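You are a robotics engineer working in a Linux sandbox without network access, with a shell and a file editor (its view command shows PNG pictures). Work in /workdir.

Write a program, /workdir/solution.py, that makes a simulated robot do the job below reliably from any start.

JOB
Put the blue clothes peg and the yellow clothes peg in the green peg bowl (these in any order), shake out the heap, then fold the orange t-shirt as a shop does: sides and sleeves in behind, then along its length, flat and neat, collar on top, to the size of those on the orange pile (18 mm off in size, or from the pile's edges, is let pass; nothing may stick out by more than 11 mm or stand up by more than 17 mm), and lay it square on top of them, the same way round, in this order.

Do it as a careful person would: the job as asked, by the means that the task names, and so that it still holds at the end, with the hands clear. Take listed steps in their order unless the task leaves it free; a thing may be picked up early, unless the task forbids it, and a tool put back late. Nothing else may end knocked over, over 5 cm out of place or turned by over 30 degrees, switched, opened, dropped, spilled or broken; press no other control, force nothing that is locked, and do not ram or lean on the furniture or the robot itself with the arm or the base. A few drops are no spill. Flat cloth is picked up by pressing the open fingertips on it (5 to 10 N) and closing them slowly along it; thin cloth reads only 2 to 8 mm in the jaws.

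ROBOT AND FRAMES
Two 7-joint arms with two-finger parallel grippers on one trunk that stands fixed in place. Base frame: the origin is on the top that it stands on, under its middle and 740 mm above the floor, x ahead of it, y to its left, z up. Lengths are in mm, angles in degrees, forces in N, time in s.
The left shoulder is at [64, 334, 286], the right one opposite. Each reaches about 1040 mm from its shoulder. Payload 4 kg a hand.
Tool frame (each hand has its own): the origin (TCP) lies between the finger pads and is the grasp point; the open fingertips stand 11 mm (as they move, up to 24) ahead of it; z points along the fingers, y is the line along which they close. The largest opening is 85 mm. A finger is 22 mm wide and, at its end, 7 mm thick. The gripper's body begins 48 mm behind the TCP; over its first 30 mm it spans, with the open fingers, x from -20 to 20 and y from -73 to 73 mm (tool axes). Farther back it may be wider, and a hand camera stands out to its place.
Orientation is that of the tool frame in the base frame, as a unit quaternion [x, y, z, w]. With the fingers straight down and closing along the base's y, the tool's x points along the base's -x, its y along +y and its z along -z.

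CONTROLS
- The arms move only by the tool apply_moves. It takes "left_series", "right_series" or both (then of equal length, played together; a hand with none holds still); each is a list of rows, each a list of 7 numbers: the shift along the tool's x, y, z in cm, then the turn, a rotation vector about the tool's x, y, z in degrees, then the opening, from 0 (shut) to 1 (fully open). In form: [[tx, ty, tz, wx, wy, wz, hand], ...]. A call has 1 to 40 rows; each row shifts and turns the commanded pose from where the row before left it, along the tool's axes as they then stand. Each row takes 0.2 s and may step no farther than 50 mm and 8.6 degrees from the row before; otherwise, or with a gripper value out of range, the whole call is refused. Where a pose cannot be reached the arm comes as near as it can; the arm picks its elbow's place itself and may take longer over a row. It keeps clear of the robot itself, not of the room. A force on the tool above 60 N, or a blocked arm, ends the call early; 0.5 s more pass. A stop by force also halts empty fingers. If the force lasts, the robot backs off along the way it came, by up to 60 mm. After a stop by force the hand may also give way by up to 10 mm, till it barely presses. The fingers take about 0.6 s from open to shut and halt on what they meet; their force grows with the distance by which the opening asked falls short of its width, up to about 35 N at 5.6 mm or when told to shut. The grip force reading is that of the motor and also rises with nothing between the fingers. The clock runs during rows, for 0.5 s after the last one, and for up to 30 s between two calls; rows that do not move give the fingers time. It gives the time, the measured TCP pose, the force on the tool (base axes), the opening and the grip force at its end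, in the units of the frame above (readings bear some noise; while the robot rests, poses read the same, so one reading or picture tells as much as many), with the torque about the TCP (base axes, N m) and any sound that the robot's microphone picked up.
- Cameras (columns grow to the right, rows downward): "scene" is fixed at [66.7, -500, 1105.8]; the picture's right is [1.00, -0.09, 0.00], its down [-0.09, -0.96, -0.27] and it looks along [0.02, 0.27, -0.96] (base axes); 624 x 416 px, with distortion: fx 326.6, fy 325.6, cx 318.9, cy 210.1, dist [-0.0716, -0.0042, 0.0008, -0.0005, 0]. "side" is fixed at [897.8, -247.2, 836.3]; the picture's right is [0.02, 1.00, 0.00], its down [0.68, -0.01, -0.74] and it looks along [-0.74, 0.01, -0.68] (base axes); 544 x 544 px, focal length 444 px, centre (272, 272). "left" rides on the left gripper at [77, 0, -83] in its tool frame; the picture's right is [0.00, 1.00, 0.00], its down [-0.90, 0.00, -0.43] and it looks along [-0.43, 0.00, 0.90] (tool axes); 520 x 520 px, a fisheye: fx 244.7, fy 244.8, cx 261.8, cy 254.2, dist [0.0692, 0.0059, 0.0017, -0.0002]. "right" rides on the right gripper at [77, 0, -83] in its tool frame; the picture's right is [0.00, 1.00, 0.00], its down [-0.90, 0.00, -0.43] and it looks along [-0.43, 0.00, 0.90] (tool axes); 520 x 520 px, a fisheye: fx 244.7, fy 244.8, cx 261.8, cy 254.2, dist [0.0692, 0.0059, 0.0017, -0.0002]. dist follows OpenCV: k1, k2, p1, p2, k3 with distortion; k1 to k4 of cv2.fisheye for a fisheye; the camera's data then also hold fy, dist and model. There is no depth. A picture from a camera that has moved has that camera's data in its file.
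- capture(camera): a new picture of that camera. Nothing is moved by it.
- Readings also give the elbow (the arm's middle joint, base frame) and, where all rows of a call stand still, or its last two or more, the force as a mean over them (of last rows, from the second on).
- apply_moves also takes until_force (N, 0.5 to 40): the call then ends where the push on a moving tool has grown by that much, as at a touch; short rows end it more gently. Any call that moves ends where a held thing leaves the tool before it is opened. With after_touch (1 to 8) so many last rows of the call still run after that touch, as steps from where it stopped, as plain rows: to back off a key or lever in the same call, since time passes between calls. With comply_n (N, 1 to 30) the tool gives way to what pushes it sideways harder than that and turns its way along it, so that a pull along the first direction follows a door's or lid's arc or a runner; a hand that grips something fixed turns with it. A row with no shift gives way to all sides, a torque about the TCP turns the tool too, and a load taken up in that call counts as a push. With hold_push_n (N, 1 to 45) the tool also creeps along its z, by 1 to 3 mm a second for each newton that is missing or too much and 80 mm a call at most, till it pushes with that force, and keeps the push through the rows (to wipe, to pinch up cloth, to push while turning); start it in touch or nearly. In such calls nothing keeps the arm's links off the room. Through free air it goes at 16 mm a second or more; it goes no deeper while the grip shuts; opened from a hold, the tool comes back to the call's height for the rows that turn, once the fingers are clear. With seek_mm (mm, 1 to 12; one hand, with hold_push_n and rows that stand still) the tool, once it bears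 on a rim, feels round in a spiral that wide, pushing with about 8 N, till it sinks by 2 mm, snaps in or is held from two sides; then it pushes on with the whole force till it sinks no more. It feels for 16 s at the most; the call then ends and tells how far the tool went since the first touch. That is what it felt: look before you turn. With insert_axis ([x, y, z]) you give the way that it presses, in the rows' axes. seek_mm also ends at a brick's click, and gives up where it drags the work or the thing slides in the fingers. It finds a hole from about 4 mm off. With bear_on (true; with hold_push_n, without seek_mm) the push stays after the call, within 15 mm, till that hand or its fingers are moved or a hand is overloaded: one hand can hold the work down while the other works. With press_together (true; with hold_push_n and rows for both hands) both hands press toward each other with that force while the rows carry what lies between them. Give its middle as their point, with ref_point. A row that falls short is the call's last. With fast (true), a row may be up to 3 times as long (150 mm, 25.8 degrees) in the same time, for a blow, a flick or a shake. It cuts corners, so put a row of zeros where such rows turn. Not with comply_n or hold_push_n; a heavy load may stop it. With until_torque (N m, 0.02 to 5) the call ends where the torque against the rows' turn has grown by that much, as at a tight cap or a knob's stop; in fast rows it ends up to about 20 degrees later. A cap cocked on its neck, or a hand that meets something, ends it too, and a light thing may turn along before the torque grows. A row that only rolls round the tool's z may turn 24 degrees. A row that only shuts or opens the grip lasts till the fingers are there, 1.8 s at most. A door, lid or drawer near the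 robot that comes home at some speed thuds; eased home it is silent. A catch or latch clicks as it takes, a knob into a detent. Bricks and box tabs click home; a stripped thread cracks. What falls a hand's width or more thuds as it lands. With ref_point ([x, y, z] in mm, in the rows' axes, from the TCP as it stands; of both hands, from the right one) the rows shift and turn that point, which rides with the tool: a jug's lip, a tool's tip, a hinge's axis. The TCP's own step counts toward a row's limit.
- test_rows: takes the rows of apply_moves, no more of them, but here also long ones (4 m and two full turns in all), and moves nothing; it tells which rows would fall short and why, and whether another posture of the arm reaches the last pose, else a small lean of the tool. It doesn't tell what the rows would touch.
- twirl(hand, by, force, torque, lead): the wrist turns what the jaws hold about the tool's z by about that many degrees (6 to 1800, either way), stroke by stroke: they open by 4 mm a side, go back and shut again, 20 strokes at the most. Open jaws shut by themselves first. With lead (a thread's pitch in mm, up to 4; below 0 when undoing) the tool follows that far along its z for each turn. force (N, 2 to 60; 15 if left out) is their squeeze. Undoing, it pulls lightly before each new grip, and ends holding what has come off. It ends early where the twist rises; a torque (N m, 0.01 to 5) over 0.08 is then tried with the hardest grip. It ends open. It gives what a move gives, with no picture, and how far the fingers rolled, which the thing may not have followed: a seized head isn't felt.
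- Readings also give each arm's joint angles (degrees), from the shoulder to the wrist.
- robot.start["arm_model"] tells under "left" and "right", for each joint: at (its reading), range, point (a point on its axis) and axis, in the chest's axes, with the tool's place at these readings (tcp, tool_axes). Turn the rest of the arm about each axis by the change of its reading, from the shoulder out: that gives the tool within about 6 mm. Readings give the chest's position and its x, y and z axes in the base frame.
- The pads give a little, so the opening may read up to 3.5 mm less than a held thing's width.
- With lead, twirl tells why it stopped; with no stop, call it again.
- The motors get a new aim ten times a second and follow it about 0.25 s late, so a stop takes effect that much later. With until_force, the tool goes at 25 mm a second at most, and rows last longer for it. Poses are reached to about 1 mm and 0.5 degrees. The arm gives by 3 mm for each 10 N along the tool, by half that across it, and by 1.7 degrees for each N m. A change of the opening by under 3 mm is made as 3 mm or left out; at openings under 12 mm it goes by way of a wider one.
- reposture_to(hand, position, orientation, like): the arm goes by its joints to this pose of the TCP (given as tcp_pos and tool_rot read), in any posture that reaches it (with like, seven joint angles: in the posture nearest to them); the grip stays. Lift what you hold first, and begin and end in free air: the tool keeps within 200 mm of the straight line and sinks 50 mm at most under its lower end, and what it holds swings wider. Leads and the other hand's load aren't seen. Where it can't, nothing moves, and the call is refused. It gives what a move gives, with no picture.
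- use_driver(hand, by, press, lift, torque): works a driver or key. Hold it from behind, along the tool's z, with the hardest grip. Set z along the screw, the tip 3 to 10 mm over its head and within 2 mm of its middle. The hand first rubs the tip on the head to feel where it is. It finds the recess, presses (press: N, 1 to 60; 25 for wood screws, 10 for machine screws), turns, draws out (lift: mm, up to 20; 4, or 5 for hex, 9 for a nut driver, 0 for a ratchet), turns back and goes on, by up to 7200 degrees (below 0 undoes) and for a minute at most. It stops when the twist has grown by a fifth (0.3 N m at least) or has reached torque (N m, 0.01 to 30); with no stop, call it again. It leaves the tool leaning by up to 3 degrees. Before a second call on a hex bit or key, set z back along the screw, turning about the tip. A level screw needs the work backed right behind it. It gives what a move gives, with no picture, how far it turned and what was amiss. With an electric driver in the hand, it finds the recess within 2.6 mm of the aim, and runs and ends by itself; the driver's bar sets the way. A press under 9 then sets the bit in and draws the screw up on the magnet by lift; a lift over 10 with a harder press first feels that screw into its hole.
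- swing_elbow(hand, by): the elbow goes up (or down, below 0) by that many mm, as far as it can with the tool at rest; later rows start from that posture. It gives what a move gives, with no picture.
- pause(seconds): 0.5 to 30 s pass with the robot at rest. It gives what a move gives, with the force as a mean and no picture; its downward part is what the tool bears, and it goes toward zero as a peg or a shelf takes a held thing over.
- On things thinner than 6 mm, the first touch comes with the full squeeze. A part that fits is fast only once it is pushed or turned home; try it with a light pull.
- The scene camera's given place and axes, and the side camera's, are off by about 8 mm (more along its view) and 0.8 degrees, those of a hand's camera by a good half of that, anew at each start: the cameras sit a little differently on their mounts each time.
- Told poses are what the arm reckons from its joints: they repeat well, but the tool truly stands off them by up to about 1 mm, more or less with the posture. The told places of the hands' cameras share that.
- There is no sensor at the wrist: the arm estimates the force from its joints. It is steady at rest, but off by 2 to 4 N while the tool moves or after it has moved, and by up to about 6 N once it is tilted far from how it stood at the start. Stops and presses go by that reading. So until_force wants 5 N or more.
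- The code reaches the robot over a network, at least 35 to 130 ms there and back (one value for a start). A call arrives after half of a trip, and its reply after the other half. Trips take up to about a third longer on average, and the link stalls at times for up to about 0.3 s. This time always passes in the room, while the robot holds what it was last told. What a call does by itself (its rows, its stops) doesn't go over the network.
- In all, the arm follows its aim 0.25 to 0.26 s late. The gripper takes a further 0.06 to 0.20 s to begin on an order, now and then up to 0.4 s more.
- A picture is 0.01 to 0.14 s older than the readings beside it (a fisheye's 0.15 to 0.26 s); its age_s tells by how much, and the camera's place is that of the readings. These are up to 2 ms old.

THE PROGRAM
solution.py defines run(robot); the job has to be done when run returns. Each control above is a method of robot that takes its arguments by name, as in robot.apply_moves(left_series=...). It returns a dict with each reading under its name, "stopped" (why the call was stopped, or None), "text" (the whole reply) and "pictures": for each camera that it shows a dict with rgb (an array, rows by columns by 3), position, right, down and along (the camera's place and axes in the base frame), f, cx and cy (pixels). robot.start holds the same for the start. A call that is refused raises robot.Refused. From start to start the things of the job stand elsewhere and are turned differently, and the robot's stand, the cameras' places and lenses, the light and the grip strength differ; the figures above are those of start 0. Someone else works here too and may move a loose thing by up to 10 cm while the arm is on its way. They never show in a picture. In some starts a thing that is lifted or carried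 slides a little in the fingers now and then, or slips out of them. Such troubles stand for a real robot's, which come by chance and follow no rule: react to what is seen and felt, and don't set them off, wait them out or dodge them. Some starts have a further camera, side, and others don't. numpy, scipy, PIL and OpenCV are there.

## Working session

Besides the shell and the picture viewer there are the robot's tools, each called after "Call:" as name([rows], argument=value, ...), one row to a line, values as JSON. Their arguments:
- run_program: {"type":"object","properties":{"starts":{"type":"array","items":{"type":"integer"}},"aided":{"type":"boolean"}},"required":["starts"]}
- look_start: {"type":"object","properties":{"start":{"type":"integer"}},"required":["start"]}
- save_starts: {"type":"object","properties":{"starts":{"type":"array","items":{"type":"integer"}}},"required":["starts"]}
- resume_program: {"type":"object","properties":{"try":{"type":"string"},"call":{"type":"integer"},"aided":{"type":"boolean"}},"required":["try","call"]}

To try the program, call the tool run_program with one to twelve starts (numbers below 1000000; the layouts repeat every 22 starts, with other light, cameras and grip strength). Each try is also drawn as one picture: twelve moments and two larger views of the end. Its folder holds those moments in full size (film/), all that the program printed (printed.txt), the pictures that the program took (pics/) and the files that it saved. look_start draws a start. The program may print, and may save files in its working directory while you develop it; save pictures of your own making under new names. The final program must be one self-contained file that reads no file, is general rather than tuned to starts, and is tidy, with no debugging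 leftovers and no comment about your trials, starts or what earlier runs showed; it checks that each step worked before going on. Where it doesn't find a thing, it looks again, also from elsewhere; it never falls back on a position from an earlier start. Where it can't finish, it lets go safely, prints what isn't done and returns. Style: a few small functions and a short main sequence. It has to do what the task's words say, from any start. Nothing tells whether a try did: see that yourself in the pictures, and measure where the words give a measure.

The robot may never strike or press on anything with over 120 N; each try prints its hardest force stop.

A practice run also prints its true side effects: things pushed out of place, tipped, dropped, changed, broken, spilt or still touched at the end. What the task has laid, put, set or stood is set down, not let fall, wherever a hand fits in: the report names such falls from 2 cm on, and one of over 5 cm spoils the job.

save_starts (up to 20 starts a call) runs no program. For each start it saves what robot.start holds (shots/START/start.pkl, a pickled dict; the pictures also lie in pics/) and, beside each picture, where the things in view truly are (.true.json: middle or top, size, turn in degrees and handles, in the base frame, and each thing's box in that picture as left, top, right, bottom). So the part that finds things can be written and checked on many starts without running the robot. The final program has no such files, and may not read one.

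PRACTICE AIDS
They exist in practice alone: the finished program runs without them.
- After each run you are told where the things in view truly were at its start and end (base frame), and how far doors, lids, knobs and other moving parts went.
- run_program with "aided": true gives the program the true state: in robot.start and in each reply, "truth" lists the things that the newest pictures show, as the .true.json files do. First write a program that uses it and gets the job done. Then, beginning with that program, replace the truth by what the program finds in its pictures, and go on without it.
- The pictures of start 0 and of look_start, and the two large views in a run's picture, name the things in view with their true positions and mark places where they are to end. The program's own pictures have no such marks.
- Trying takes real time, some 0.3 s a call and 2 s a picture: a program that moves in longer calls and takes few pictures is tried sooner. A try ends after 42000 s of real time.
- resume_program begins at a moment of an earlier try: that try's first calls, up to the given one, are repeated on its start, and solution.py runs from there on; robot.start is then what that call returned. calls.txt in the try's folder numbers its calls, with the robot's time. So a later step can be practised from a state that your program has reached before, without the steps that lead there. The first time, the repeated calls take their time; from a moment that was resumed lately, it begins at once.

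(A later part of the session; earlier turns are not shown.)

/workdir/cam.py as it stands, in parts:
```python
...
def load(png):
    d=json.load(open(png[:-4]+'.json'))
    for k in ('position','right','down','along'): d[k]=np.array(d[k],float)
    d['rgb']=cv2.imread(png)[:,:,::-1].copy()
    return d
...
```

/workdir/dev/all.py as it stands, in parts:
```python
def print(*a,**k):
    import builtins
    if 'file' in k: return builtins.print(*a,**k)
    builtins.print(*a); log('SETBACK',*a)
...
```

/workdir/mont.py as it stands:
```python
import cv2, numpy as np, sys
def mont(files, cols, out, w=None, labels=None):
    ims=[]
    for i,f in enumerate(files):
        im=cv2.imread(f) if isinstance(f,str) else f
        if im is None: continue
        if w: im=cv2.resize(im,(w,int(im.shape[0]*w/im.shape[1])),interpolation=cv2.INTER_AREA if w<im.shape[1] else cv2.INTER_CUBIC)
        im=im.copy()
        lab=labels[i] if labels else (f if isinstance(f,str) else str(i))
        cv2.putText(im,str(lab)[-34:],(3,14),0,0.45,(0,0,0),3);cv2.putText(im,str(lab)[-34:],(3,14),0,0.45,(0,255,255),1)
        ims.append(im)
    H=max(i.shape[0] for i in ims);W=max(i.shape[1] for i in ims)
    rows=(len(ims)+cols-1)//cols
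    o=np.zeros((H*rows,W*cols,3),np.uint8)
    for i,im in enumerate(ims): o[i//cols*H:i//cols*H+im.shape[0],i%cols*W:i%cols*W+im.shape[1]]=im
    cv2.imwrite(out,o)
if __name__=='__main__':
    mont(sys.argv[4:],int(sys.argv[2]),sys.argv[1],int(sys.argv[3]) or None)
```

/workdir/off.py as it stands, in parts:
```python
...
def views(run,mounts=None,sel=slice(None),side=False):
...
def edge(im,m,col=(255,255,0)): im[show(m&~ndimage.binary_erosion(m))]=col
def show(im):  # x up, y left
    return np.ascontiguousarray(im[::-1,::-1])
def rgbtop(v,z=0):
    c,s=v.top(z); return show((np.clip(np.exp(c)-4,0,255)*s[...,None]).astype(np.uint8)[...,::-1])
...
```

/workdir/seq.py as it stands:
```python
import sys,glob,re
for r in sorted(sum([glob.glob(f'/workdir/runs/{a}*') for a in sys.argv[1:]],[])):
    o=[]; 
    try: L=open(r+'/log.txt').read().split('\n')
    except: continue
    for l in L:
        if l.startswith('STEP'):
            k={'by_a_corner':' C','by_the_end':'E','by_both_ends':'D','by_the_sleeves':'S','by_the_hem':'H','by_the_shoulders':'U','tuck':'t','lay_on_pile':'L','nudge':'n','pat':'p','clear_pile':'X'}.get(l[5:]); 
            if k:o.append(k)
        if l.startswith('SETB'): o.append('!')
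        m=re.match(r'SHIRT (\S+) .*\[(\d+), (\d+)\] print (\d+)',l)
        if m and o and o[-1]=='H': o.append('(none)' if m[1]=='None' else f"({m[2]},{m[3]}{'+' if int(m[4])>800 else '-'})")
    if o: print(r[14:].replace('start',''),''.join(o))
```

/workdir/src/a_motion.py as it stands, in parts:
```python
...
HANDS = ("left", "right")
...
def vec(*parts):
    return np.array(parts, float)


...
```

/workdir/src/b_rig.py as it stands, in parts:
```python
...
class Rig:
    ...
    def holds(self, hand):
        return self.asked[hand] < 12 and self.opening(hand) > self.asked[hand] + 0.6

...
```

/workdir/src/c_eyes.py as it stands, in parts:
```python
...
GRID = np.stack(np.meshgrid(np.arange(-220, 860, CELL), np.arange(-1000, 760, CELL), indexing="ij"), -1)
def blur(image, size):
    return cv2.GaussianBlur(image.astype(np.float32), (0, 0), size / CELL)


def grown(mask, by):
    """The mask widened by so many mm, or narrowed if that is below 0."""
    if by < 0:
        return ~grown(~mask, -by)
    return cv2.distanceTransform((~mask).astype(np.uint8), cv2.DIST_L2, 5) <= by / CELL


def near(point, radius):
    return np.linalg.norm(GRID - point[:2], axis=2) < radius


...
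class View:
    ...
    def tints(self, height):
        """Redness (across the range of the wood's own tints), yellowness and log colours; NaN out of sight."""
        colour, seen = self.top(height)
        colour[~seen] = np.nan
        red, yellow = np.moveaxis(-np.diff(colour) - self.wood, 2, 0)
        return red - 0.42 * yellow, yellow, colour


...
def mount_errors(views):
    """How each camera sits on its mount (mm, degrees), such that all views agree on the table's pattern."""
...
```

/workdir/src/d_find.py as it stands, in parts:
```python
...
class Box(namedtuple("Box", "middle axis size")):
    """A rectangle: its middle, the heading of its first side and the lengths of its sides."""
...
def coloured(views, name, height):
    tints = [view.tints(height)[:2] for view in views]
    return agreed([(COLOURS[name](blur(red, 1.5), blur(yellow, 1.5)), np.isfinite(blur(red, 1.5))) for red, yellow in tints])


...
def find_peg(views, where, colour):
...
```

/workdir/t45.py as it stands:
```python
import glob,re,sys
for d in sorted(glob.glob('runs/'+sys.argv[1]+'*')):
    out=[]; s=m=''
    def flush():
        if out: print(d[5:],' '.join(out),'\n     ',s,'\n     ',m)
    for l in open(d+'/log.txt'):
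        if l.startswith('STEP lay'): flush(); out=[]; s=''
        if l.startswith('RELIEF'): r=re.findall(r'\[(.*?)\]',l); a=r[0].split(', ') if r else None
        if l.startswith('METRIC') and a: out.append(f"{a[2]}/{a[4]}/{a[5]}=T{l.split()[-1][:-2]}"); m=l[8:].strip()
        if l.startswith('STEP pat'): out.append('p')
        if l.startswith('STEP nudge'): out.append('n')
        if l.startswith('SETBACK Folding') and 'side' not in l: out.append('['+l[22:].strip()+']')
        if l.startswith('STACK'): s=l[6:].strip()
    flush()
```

View /tmp/m.png

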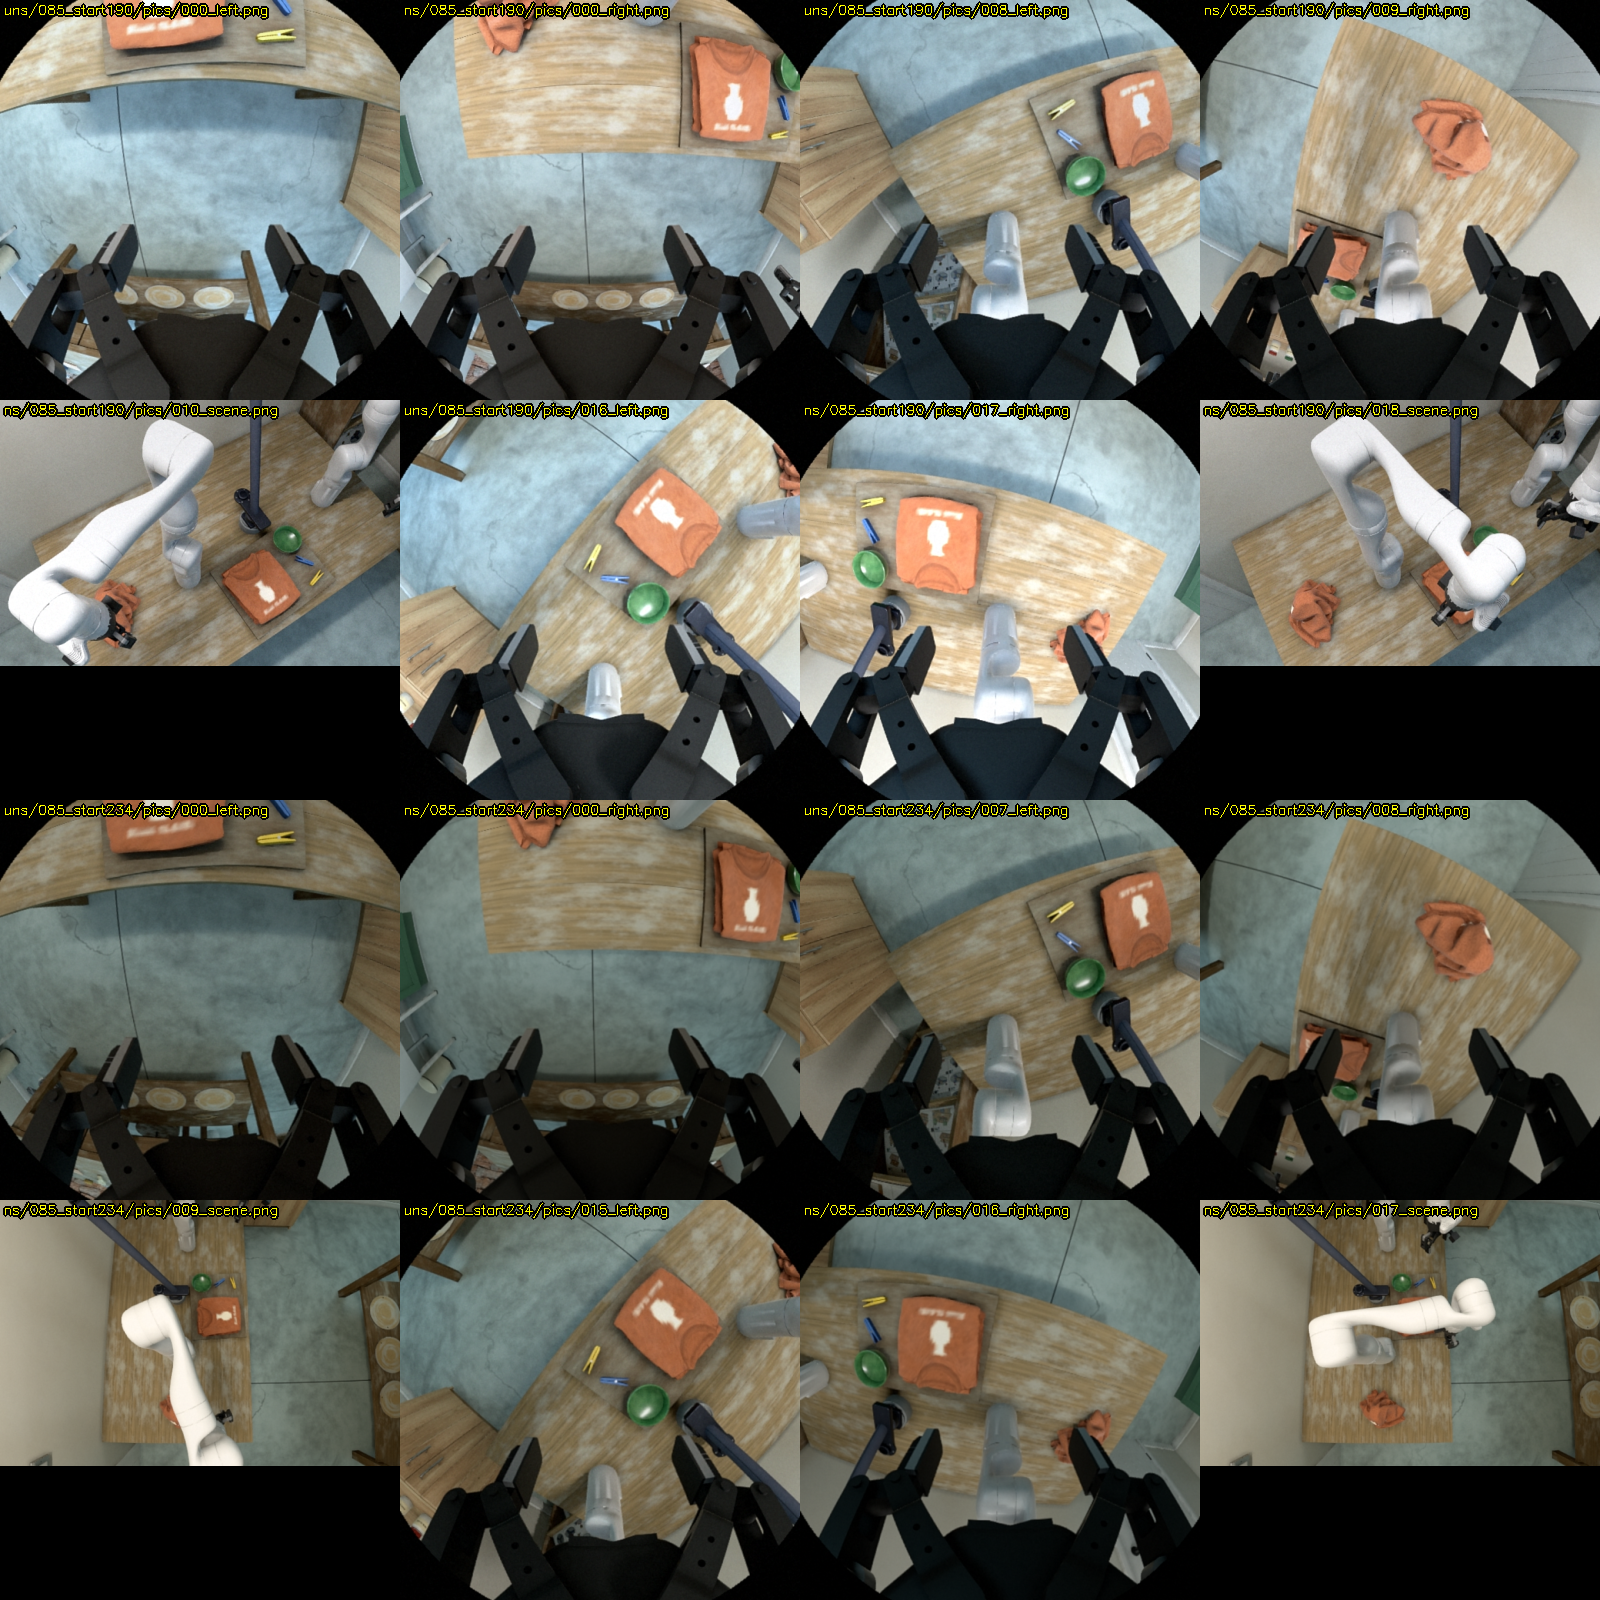

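```bash
cd /workdir && cat > t50.py <<'E'
from off import *
ims=[]
for run in ('085_start190','085_start234'):
    V=views(run,{c:np.zeros(6) for c in ('left','right','scene')},slice(0,10)); V=[v for v in V if int(os.path.basename(v.file)[:3])<19]
    first=[v for v in V[:3] if v.camera in HANDS]; rest=V[3:9]
    V[0].mounts.update(mount_errors(first+rest))
    m=coloured(first+rest,'tan',0); im=rgbtop(rest[4]); im[show(m)]=(0,255,0); edge(im,grown(grown(grown(m,-4),54),-50)); ims.append(im[150:,100:])
    row=[]
    for v in rest:
        if v.camera not in HANDS: continue
        r,y,c=v.tints(20); i,j=int((244+220)/2),int((76+1000)/2)
        crop=lambda a:cv2.resize(np.ascontiguousarray(a[i-25:i+25,j-25:j+25]),(195,195),interpolation=cv2.INTER_NEAREST)
        row.append(np.vstack([crop(np.nan_to_num(np.exp(c)-4).clip(0,255).astype(np.uint8)[...,::-1]),crop(np.dstack([(blur(y,1.5)<t)*255 for t in (-.36,-.46,-.28)]).astype(np.uint8))]))
        print(run,v.file[-14:],v.wood.round(2),find_peg([v],near(vec(244,76),70),'blue'))
    ims.append(np.hstack(row))
cv2.imwrite('/tmp/m.png',np.vstack([np.hstack(ims[:2]),np.hstack(ims[2:])]))
E
./py t50.py
```

```text
085_start190 s/008_left.png [0.06 0.15] None
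085_start190 /009_right.png [0.09 0.17] None
085_start190 s/016_left.png [0.05 0.13] Box(middle=array([245.01891996,  78.66157418,  20.        ]), axis=np.float64(-142.83134464232194), size=array([60.96085834, 14.79354166]))
085_start190 /017_right.png [0.09 0.16] Box(middle=array([243.07461672,  77.56738615,  20.        ]), axis=np.float64(-143.10035144897262), size=array([69.7545017 , 24.41193949]))
085_start234 s/007_left.png [0.1  0.25] Box(middle=array([245.89742184,  76.74953465,  20.        ]), axis=np.float64(-143.8529097459743), size=array([67.61731363, 16.3586029 ]))
085_start234 /008_right.png [0.09 0.25] None
085_start234 s/015_left.png [0.09 0.23] Box(middle=array([245.28941798,  76.74672152,  20.        ]), axis=np.float64(-144.29181580496373), size=array([66.80154719, 18.5924081 ]))
085_start234 /016_right.png [0.09 0.24] Box(middle=array([244.42323088,  76.96889007,  20.        ]), axis=np.float64(-142.9847572314303), size=array([70.61435014, 25.42768666]))
```

View /tmp/m.png

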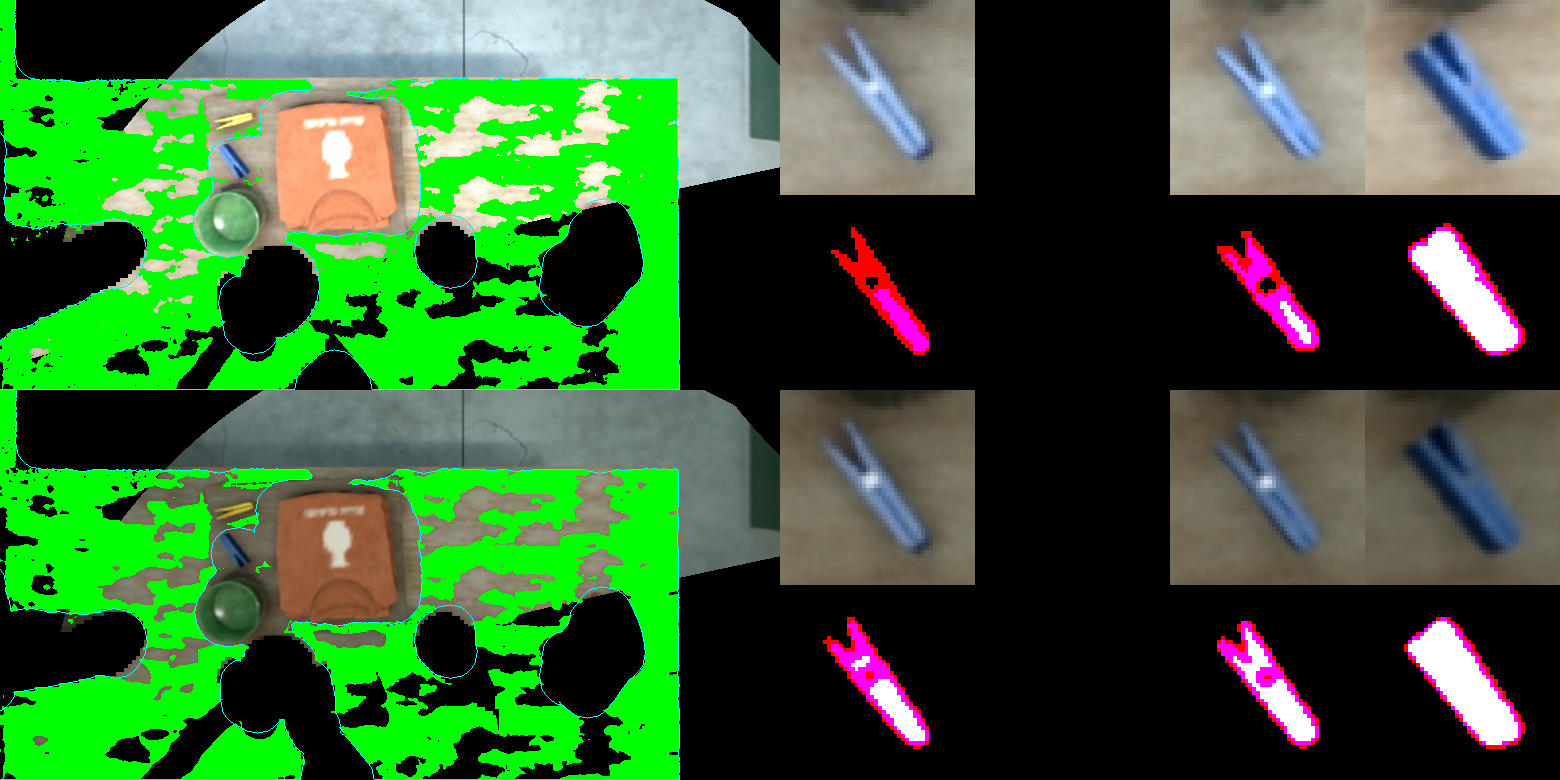

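```bash
cd /workdir && ls -d runs/*/pics | while read d; do n=$(ls $d | wc -l); [ $n -gt 10 ] && echo -n "${d:5:-5} "; done; echo; cat > t51.py <<'E'
from off import *
import re,sys
seen=set()
for d in sorted(glob.glob('runs/0*/'),reverse=True):
    run=d.split('/')[1]; s=int(run.split('start')[1])
    if s in seen or len(glob.glob(d+'pics/*.png'))<12 or not os.path.exists(d+'caps.jsonl') or 'find_table' not in open(d+'log.txt').read()[:400]: continue
    seen.add(s); k=len(glob.glob(d+'pics/000*.png')); V=[v for v in views(run,None,slice(k,k+7)) if v.camera in HANDS]
    T={}
    for f in glob.glob(f'shots/{s%22}/pics/*.true.json'):
        j=json.load(open(f)); T.update({t['name']:t for t in (j if isinstance(j,list) else j['things'])})
    out=[]
    for col in ('blue','yellow'):
        t=T[col+' clothes peg']; b=Box(vec(*t['centre']),t['yaw'],vec(80,30)); inside=b.holds(GRID); ring=b.holds(GRID,25)&~b.holds(GRID,6)&~near(vec(*T['green peg bowl']['centre']),85)&~near(vec(*T[{'blue':'yellow','yellow':'blue'}[col]+' clothes peg']['centre']),50); o=[]
        for v in V:
            r,y,c=v.tints(20); q=blur(y if col=='blue' else r,1.5)
            if not np.isfinite(q[inside]).all(): continue
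            a=np.sort(q[inside]); br=np.exp(c[...,2 if col=='blue' else 0][inside][np.argsort(q[inside])[:150]]).mean()
            o.append((a[150],np.nanpercentile(q[ring],1),br))
        w=max(o); out.append('%s %.2f bg %.2f br %3d (bgmin %.2f)'%(col,*w,min(x[1] for x in o)))
    print(run.ljust(13),s%22,*out,flush=True)
E
./py t51.py | sort -k4 -n | column -t
```

```text
061_start13 061_start14 061_start15 061_start18 061_start20 061_start23 063_start20 064_start20 066_start22 066_start24 066_start27 066_start29 066_start30 066_start37 069_start20 071_start20 072_start20 073_start20 074_start20 076_start20 077_start20 078_start25 078_start26 078_start28 078_start31 078_start36 078_start37 079_start27 079_start32 079_start33 079_start34 079_start35 079_start38 079_start39 079_start41 079_start43 079_start44 079_start58 079_start59 082_start102 082_start103 082_start124 082_start125 082_start80 082_start81 083_start146 083_start147 083_start168 083_start169 083_start40 083_start42 083_start45 083_start46 083_start51 083_start52 084_start147 085_start190 085_start191 085_start212 085_start213 085_start234 085_start235 085_start256 085_start257 bash: column: command not found
```

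```bash
cd /workdir && ./py t51.py | sort -k4 -n > /tmp/o.txt; head -5 /tmp/o.txt; echo ...; tail -22 /tmp/o.txt; echo; sort -k12 -n /tmp/o.txt | tail -6; wc -l /tmp/o.txt; awk '{print $10}' /tmp/o.txt | sort -n | head -5
```

```text
083_start169  15 blue -0.56 bg -0.09 br  85 (bgmin -0.15) yellow -0.16 bg -0.05 br 109 (bgmin -0.06)
083_start147  15 blue -0.53 bg -0.08 br 141 (bgmin -0.12) yellow -0.18 bg -0.04 br 208 (bgmin -0.05)
082_start81   15 blue -0.52 bg -0.09 br 164 (bgmin -0.17) yellow -0.18 bg -0.03 br 207 (bgmin -0.03)
085_start235  15 blue -0.52 bg -0.08 br 162 (bgmin -0.10) yellow -0.18 bg -0.04 br 221 (bgmin -0.05)
078_start37   15 blue -0.49 bg -0.10 br 165 (bgmin -0.16) yellow -0.17 bg -0.04 br 221 (bgmin -0.08)
...
078_start31   9 blue -0.43 bg -0.10 br 193 (bgmin -0.11) yellow -0.15 bg -0.04 br 195 (bgmin -0.07)
079_start41   19 blue -0.43 bg -0.10 br 158 (bgmin -0.12) yellow -0.18 bg -0.04 br 187 (bgmin -0.05)
079_start43   21 blue -0.43 bg -0.09 br 191 (bgmin -0.09) yellow -0.16 bg -0.04 br 211 (bgmin -0.05)
085_start234  14 blue -0.43 bg -0.09 br 158 (bgmin -0.09) yellow -0.14 bg -0.04 br 178 (bgmin -0.05)
066_start29   7 blue -0.42 bg -0.09 br 214 (bgmin -0.15) yellow -0.17 bg -0.04 br 220 (bgmin -0.07)
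066_start30   8 blue -0.42 bg -0.07 br 177 (bgmin -0.11) yellow -0.14 bg -0.03 br 182 (bgmin -0.06)
078_start36   14 blue -0.42 bg -0.08 br 193 (bgmin -0.08) yellow -0.14 bg -0.04 br 201 (bgmin -0.04)
079_start27   5 blue -0.42 bg -0.11 br 199 (bgmin -0.13) yellow -0.12 bg -0.02 br 222 (bgmin -0.04)
061_start13   13 blue -0.41 bg -0.11 br 201 (bgmin -0.11) yellow -0.14 bg -0.04 br 217 (bgmin -0.06)
078_start26   4 blue -0.41 bg -0.10 br 198 (bgmin -0.11) yellow -0.17 bg -0.04 br 228 (bgmin -0.07)
079_start44   0 blue -0.41 bg -0.11 br 212 (bgmin -0.13) yellow -0.12 bg -0.02 br 225 (bgmin -0.04)
083_start52   8 blue -0.41 bg -0.07 br 162 (bgmin -0.10) yellow -0.13 bg -0.04 br 212 (bgmin -0.07)
085_start212  14 blue -0.41 bg -0.08 br 187 (bgmin -0.08) yellow -0.15 bg -0.04 br 212 (bgmin -0.04)
082_start102  14 blue -0.40 bg -0.08 br 193 (bgmin -0.08) yellow -0.13 bg -0.04 br 189 (bgmin -0.05)
082_start124  14 blue -0.40 bg -0.08 br 180 (bgmin -0.08) yellow -0.15 bg -0.04 br 219 (bgmin -0.04)
085_start256  14 blue -0.40 bg -0.08 br 187 (bgmin -0.08) yellow -0.15 bg -0.04 br 194 (bgmin -0.05)
082_start80   14 blue -0.39 bg -0.08 br 196 (bgmin -0.08) yellow -0.11 bg -0.03 br 207 (bgmin -0.04)
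083_start168  14 blue -0.39 bg -0.08 br 189 (bgmin -0.08) yellow -0.14 bg -0.04 br 205 (bgmin -0.05)
079_start58   14 blue -0.38 bg -0.08 br 203 (bgmin -0.08) yellow -0.15 bg -0.04 br 196 (bgmin -0.05)
061_start14   14 blue -0.36 bg -0.07 br 225 (bgmin -0.07) yellow -0.08 bg -0.02 br 164 (bgmin -0.02)
083_start45   1 blue -0.36 bg -0.09 br 214 (bgmin -0.09) yellow -0.14 bg -0.04 br 234 (bgmin -0.05)
085_start190  14 blue -0.30 bg -0.07 br 225 (bgmin -0.18) yellow -0.10 bg -0.04 br 188 (bgmin -0.04)

079_start27   5 blue -0.42 bg -0.11 br 199 (bgmin -0.13) yellow -0.12 bg -0.02 br 222 (bgmin -0.04)
079_start33   11 blue -0.45 bg -0.09 br 162 (bgmin -0.12) yellow -0.12 bg -0.02 br 216 (bgmin -0.04)
079_start44   0 blue -0.41 bg -0.11 br 212 (bgmin -0.13) yellow -0.12 bg -0.02 br 225 (bgmin -0.04)
082_start80   14 blue -0.39 bg -0.08 br 196 (bgmin -0.08) yellow -0.11 bg -0.03 br 207 (bgmin -0.04)
085_start190  14 blue -0.30 bg -0.07 br 225 (bgmin -0.18) yellow -0.10 bg -0.04 br 188 (bgmin -0.04)
061_start14   14 blue -0.36 bg -0.07 br 225 (bgmin -0.07) yellow -0.08 bg -0.02 br 164 (bgmin -0.02)
52 /tmp/o.txt
-0.27)
-0.18)
-0.17)
-0.16)
-0.16)
```

```bash
cd /workdir && grep -n "STEP push" runs/085_start212/log.txt; awk '/STEP push/{f=1} f' runs/085_start212/log.txt | grep -v "plan \|captu\|pause\|  T " | cut -c1-200; ls runs/085_start212/pics/*.png | tail -6; python3 mont.py /tmp/m.png 3 520 $(ls runs/085_start212/pics/*.png | tail -6)
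```

```text
101:STEP push_board
124:STEP push_board
STEP push_board
56 [96|102] repos   R[369,-413,400] o25.7 F[-1,0,1] q[8,0,24,89,0,91,0]
57 [97|102] apply   R[370,-412,401] o25.7 F[-1,-1,0] q[8,0,23,89,0,90,0]
58 [101|106] repos   L[214,-305,170] o26.1 F[0,1,1] q[74,55,-2,43,-1,82,12]
59 [102|106] apply   L[214,-306,172] o85.1 F[0,0,1] q[74,56,-2,42,-1,84,12]
60 [103|107] apply   L[215,-306,36] o85.1 F[0,-1,0] q[74,63,-3,52,0,66,12]
61 [105|108] apply   L[215,-306,18] o85.1 F[0,0,2] q[74,64,-3,53,0,64,12]
62 [108|114] apply   L[267,-2,22] o86.1 F[1,-6,5] q[52,39,-6,116,3,26,29]
63 [110|116] apply   L[265,-21,168] o85.1 F[0,2,0] q[52,24,-7,104,0,54,29]
64 [113|118] repos   L[296,279,400] o85.1 F[0,0,0] q[8,-7,-4,96,0,94,0]
65 [114|119] apply   L[297,278,400] o85.1 F[0,0,0] q[9,-7,-4,96,1,95,0]
66 [116|120] apply   R[253,-63,399] o25.7 F[-1,-1,1] q[37,-6,-15,96,-2,79,3]
STEP push_board
71 [121|126] apply   L[369,412,400] o85.1 F[0,0,1] q[-4,0,11,89,0,90,0]
72 [122|128] apply   R[276,-64,171] o85.1 F[-1,0,1] q[38,16,-16,116,6,48,34]
73 [124|129] apply   R[276,-64,36] o84.8 F[-1,-2,1] q[44,34,-8,126,13,22,28]
74 [125|130] apply  stopped in row 1 (right hand): the force on the tool changed by as much as was asked; the  R[275,-63,23] o85.1 F[0,-2,2] q[45,36,-8,126,13,19,27]
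75 [128|133] apply   L[369,413,400] o50.5 F[0,-1,0] q[-5,0,11,89,0,90,1]
76 [130|135] apply   R[275,-65,230] o50.5 F[-1,-1,0] q[36,10,-17,111,3,59,36]
SETBACK Not done: the shirt is not folded neatly on the pile (there is no room beside the board).
   TRUE blue clothes peg [164, 259, 28] -76.0 22
   TRUE green peg bowl [176, 262, 32] 102.0 0
   TRUE yellow clothes peg [185, 264, 27] 105.0 13
   TRUE folded orange t-shirt [300, 117, 43] 91.0 0
   TRUE shirt board [274, 139, 6] 97.0 0
runs/085_start212/pics/066_left.png
runs/085_start212/pics/067_right.png
runs/085_start212/pics/068_scene.png
runs/085_start212/pics/085_left.png
runs/085_start212/pics/086_right.png
runs/085_start212/pics/087_scene.png
```

View /tmp/m.png

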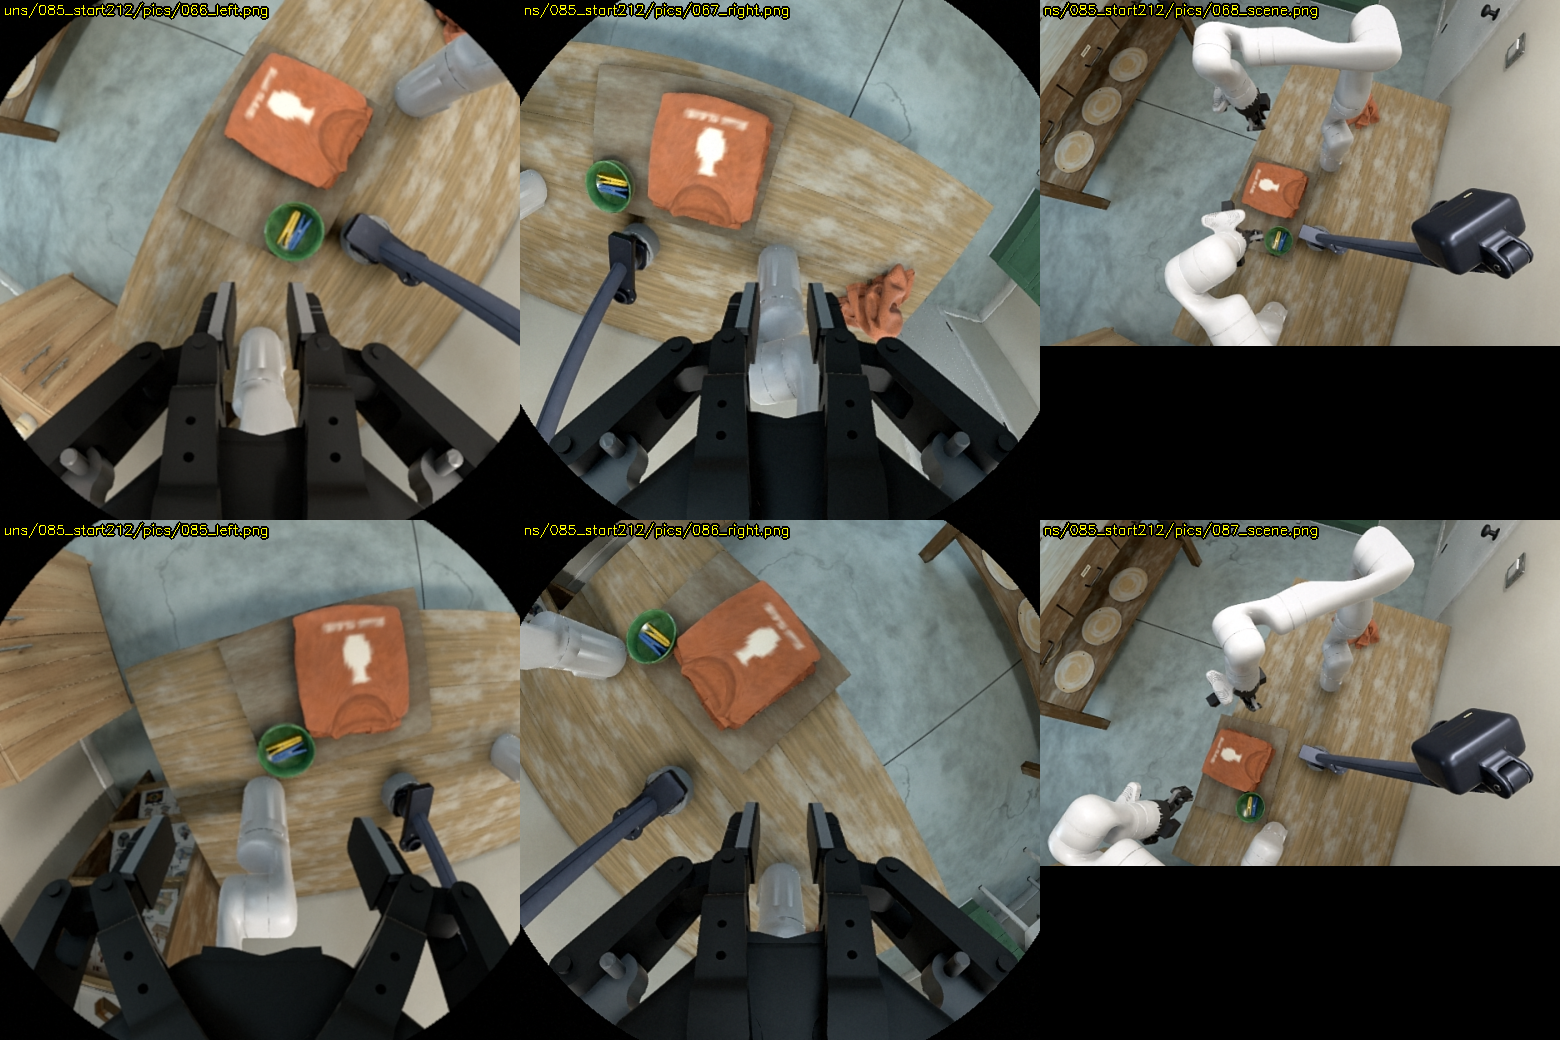

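```bash
cd /workdir && python3 seq.py 085; python3 t45.py 085; awk '/STEP clear_pile/{f=1} f' runs/085_start256/log.txt | grep -v "captu\|pause" | cut -c1-190 | head -60
```

```text
085_190 !!!!!!!!!!!!!
085_191  CDSH(474,350+)ttLnnpnppp!X CEEDSH(464,350-)H! CDSH(472,353+)tt!X CEDSH(464,351-)H! CDSH(444,353+)UH(465,349+)ttLnppp
085_212 !
085_213  CDSH(444,355+)UH(445,353+)UH(469,353+)ttLnn
085_234 !
085_235  CDSH(455,354+)UH(465,352+)ttL!X CDSH(458,353+)U!!
085_256  CEDS CDSH(468,346+)ttLnpnpnpp!X!
085_257  CDSH(463,348+)ttLnnnp!X CEDSH(468,346-)H! CDSH(468,350+)ttLnnnpppp!X CEEDS CEDSH(459,346+)UH(none) CDSH(464,351+)ttLnnnppp
085_start191 77/87/87=T89 n 77/87/87=T89 n 77/87/89=T90 p 77/87/87=T87 n 77/89/89=T89 p 77/86/86=T87 p 75/84/84=T87 p 77/84/86=T87 [the shirt does not lie neatly on the pile] 75/80/80=T87 47/51/53=T25 
      off [[12, 11], [3, -10], [9, 21]] out [9, 9] 
      fold [[171, -378], [121, -194]] w 183 loose [[-260, -500], [-335, -316]] w 183 hem [[152, -326], [122, -249]] neck [-315, -391] top 25.0
085_start191 77/88/89=T90 n 79/88/88=T90 p 77/88/88=T90 p 79/88/88=T89 p 77/83/85=T86 
      off [[5, 4], [-6, -7], [10, 11]] out [12, 6] 
      fold [[113, -94], [112, 102]] w 196 loose [[-105, -101], [-103, 108]] w 209 hem [[-115, -60], [-106, 61]] neck [-108, 24] top 86.0
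085_start213 79/88/88=T89 n 78/88/88=T90 n 81/88/90=T91 
      off [[9, 3], [-5, -1], [13, 4]] out [12, 8] 
      fold [[118, -98], [112, 98]] w 195 loose [[-102, -97], [-123, 96]] w 193 hem [[-108, -50], [-116, 53]] neck [-105, -1] top 91.0
085_start235 [the shirt does not lie square on the pile] 71/82/83=T94 
       
      fold [[123, -96], [107, 96]] w 192 loose [[-95, -120], [-129, 93]] w 213 hem [[-102, -68], [-131, 54]] neck [-110, -5] top 94.0
085_start256 79/96/99=T89 n 78/90/94=T89 p 76/91/94=T87 n 76/93/96=T87 p 78/91/105=T86 n 76/98/111=T87 p 76/87/105=T86 p 76/97/103=T86 [the shirt does not lie neatly on the pile] 78/88/90=T86 
      off [[3, 9], [-9, -9], [12, 18]] out [10, 8] 
      fold [[112, -99], [112, 96]] w 195 loose [[-118, -103], [-100, 117]] w 220 hem [[-120, -71], [-110, 29]] neck [-114, 7] top 86.0
085_start257 76/82/82=T86 n 78/84/84=T86 n 76/82/82=T86 n 76/85/85=T87 p 78/82/82=T85 [the shirt does not lie neatly on the pile] 73/81/82=T85 
      off [[4, 10], [-14, -8], [18, 18]] out [10, 10] 
      fold [[110, -101], [104, 100]] w 200 loose [[-94, -110], [-129, 93]] w 203 hem [[-109, -50], [-130, 52]] neck [-112, 7] top 85.0
085_start257 74/90/91=T93 n 73/89/89=T94 n 74/91/95=T94 n 74/92/92=T94 p 74/88/89=T94 p 74/86/88=T90 p 74/83/83=T87 p 74/80/82=T84 [the shirt does not lie neatly on the pile] 73/77/77=T84 
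      off [[0, 13], [-9, -13], [9, 26]] out [10, 8] 
      fold [[105, -100], [103, 102]] w 202 loose [[-109, -110], [-120, 105]] w 215 hem [[-115, -54], [-128, 65]] neck [-116, 10] top 84.0
085_start257 77/89/91=T91 n 76/89/89=T91 n 76/89/89=T92 n 76/89/89=T92 p 77/88/89=T91 p 76/86/88=T89 p 76/82/83=T90 
      off [[1, 6], [-10, -10], [11, 16]] out [12, 6] 
      fold [[115, -95], [107, 97]] w 192 loose [[-97, -112], [-132, 101]] w 213 hem [[-109, -61], [-127, 72]] neck [-113, 10] top 90.0
STEP clear_pile
   plan left room 1.00 way [] of 2 cpu 0.01
   plan right room 1.00 way [] of 2 cpu 0.01
380 [684|3624] apply   R[285,98,400] o50.2 F[-2,0,1] q[51,15,-16,74,5,79,-4]
381 [685|3625] apply   L[281,427,401] o49.8 F[0,1,-1] q[-5,-5,15,95,3,98,-4]
RELIEF 697 [69, 72, 78, 85, 88, 90] [236, 294, 90]
METRIC  fold [[112, -99], [112, 96]] w 195 loose [[-118, -103], [-100, 117]] w 220 hem [[-120, -71], [-110, 29]] neck [-114, 7] top 86.0
   plan right room 1.00 way [] of 1 cpu 0.01
   plan left room -1.05 way [] of 6 cpu 0.46
   plan left room 1.00 way [] of 1 cpu 0.01
   plan right room -1.21 way [] of 6 cpu 0.52
   plan right room 1.00 way [] of 1 cpu 0.01
386 [691|3633] apply   R[370,-412,401] o50.2 F[0,1,1] q[7,0,23,89,0,91,0]
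   plan right room 1.00 way [] of 1 cpu 0.01
   plan left room -0.12 way [] of 6 cpu 0.50
   plan left room 1.00 way [] of 1 cpu 0.01
   plan right room -0.16 way [] of 6 cpu 0.55
   plan right room 1.00 way [] of 1 cpu 0.01
387 [694|3636] apply   R[368,-414,399] o50.2 F[0,1,2] q[7,0,23,89,0,90,1]
388 [697|3638] apply   L[239,228,246] o46.7 F[-1,-1,1] q[-42,-12,-56,124,-12,68,-99]
389 [698|3639] apply   L[238,227,146] o46.7 F[-1,1,0] q[-27,11,-60,137,11,41,-132]
390 [700|3664] apply   L[238,224,85] o45.2 F[-1,-1,2] q[21,24,-31,139,35,38,-174]
      T [[206,230,63],[210,331,68],[270,293,66],[268,291,58]] neck [207,308,56] open 0.29 top 86.0 C[[435,209],[430,405],[217,418],[207,198]]
391 [701|3680] apply   L[238,224,84] o45.2 F[-1,-1,5] q[23,24,-29,139,35,37,-173]
      T [[206,230,61],[210,331,68],[270,293,66],[268,291,58]] neck [207,308,56] open 0.29 top 86.0 C[[435,209],[430,405],[217,418],[207,197]]
392 [702|3713] apply   L[238,223,85] o6.5 F[1,-1,6] q[24,23,-27,139,34,37,-172]
      T [[207,230,65],[210,330,66],[269,293,67],[268,291,58]] neck [206,300,67] open 0.28 top 87.0 C[[424,203],[428,401],[217,420],[207,198]]
393 [706|3772] apply   L[284,-233,644] o5.7 F[-1,0,-1] q[36,23,-45,38,2,78,-132]
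      T [[249,-363,214],[325,-363,132],[306,-237,279],[234,-230,497]] neck [308,-217,558] open 0.11 top 653.0 C[[322,-373],[340,-197],[234,-230],[239,-362]]
394 [709|3805] apply   L[284,-232,644] o4.2 F[-1,0,0] q[36,22,-45,39,2,77,-131]
      T [[269,-314,204],[332,-318,123],[294,-201,281],[222,-229,499]] neck [307,-213,560] open 0.09 top 652.0 C[[353,-296],[336,-190],[213,-229],[247,-321]]
395 [710|3823] apply   L[279,-371,640] o4.2 F[-1,0,-1] q[50,31,-40,37,8,57,-132]
      T [[262,-496,213],[324,-524,135],[295,-365,278],[213,-392,499]] neck [303,-360,558] open 0.11 top 651.0 C[[342,-505],[331,-339],[215,-382],[198,-470]]
396 [712|3846] apply   R[368,-413,400] o50.2 F[0,1,2] q[7,0,23,89,0,90,1]
      T [[264,-422,203],[313,-436,121],[300,-345,283],[214,-378,499]] neck [311,-367,559] open 0.09 top 651.0 C[[346,-415],[349,-358],[200,-353],[253,-453]]
   plan right room 1.00 way [] of 1 cpu 0.01
   plan left room 1.00 way [] of 8 cpu 0.47
397 [717|3928] repos   L[278,-116,650] o4.2 F[-1,0,0] q[46,13,-11,38,-14,97,-61]
      T [[247,-146,194],[277,-197,120],[357,-129,295],[231,-84,484]] neck [335,-136,576] open 0.09 top 646.0 C[[374,-153],[284,-54],[215,-129],[267,-199]]
398 [717|3942] apply   L[279,-116,649] o4.2 F[-1,0,-1] q[46,13,-11,38,-14,97,-61]
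      T [[246,-150,194],[274,-204,120],[356,-128,295],[233,-84,483]] neck [336,-134,576] open 0.09 top 646.0 C[[376,-150],[282,-57],[216,-130],[264,-206]]
399 [719|3970] apply   L[279,-209,473] o4.2 F[-2,0,0] q[58,10,4,83,-33,52,-42]
      T [[247,-176,23],[258,-326,8],[355,-157,127],[231,-178,310]] neck [332,-220,401] open 0.13 top 470.0 C[[361,-153],[247,-114],[248,-322],[273,-324]]
400 [723|4020] apply   L[279,123,39] o3.4 F[0,-2,0] q[52,30,12,133,-19,18,-24]
      T [[248,-202,2],[262,-325,11],[356,-108,8],[249,58,1]] neck [313,75,5] open 0.33 top 67.0 C[[350,-234],[296,132],[197,109],[254,-323]]
401 [725|4041] apply   L[280,118,222] o50.2 F[-1,-2,1] q[64,6,22,118,-2,57,-40]
      T [[248,-202,2],[262,-326,11],[357,-108,8],[249,58,1]] neck [313,70,10] open 0.33 top 66.0 C[[350,-235],[319,124],[194,111],[253,-323]]
402 [726|4043] apply   L[280,118,229] o50.2 F[-1,-1,1] q[64,5,22,117,-2,58,-41]
403 [728|4044] apply   R[368,-414,399] o50.2 F[0,1,2] q[7,0,23,90,0,90,1]
   plan left room 1.00 way [] of 2 cpu 0.01
   plan right room 1.00 way [] of 2 cpu 0.01
404 [732|4047] repos   L[280,430,400] o50.2 F[-1,-2,0] q[-21,-5,1,94,2,98,-2]
405 [733|4048] apply   L[280,429,400] o50.2 F[0,-1,0] q[-21,-4,1,94,2,98,-2]
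406 [736|4050] apply   R[287,101,402] o50.2 F[-1,0,3] q[50,15,-16,73,5,80,-4]
STEP push_board
   plan right room 1.00 way [] of 1 cpu 0.01
   plan left room 0.22 way [] of 4 cpu 0.13
   plan left room 1.00 way [] of 1 cpu 0.01
   plan right room -17.26 way [] of 4 cpu 0.15
   plan right room 1.00 way [] of 1 cpu 0.01
```

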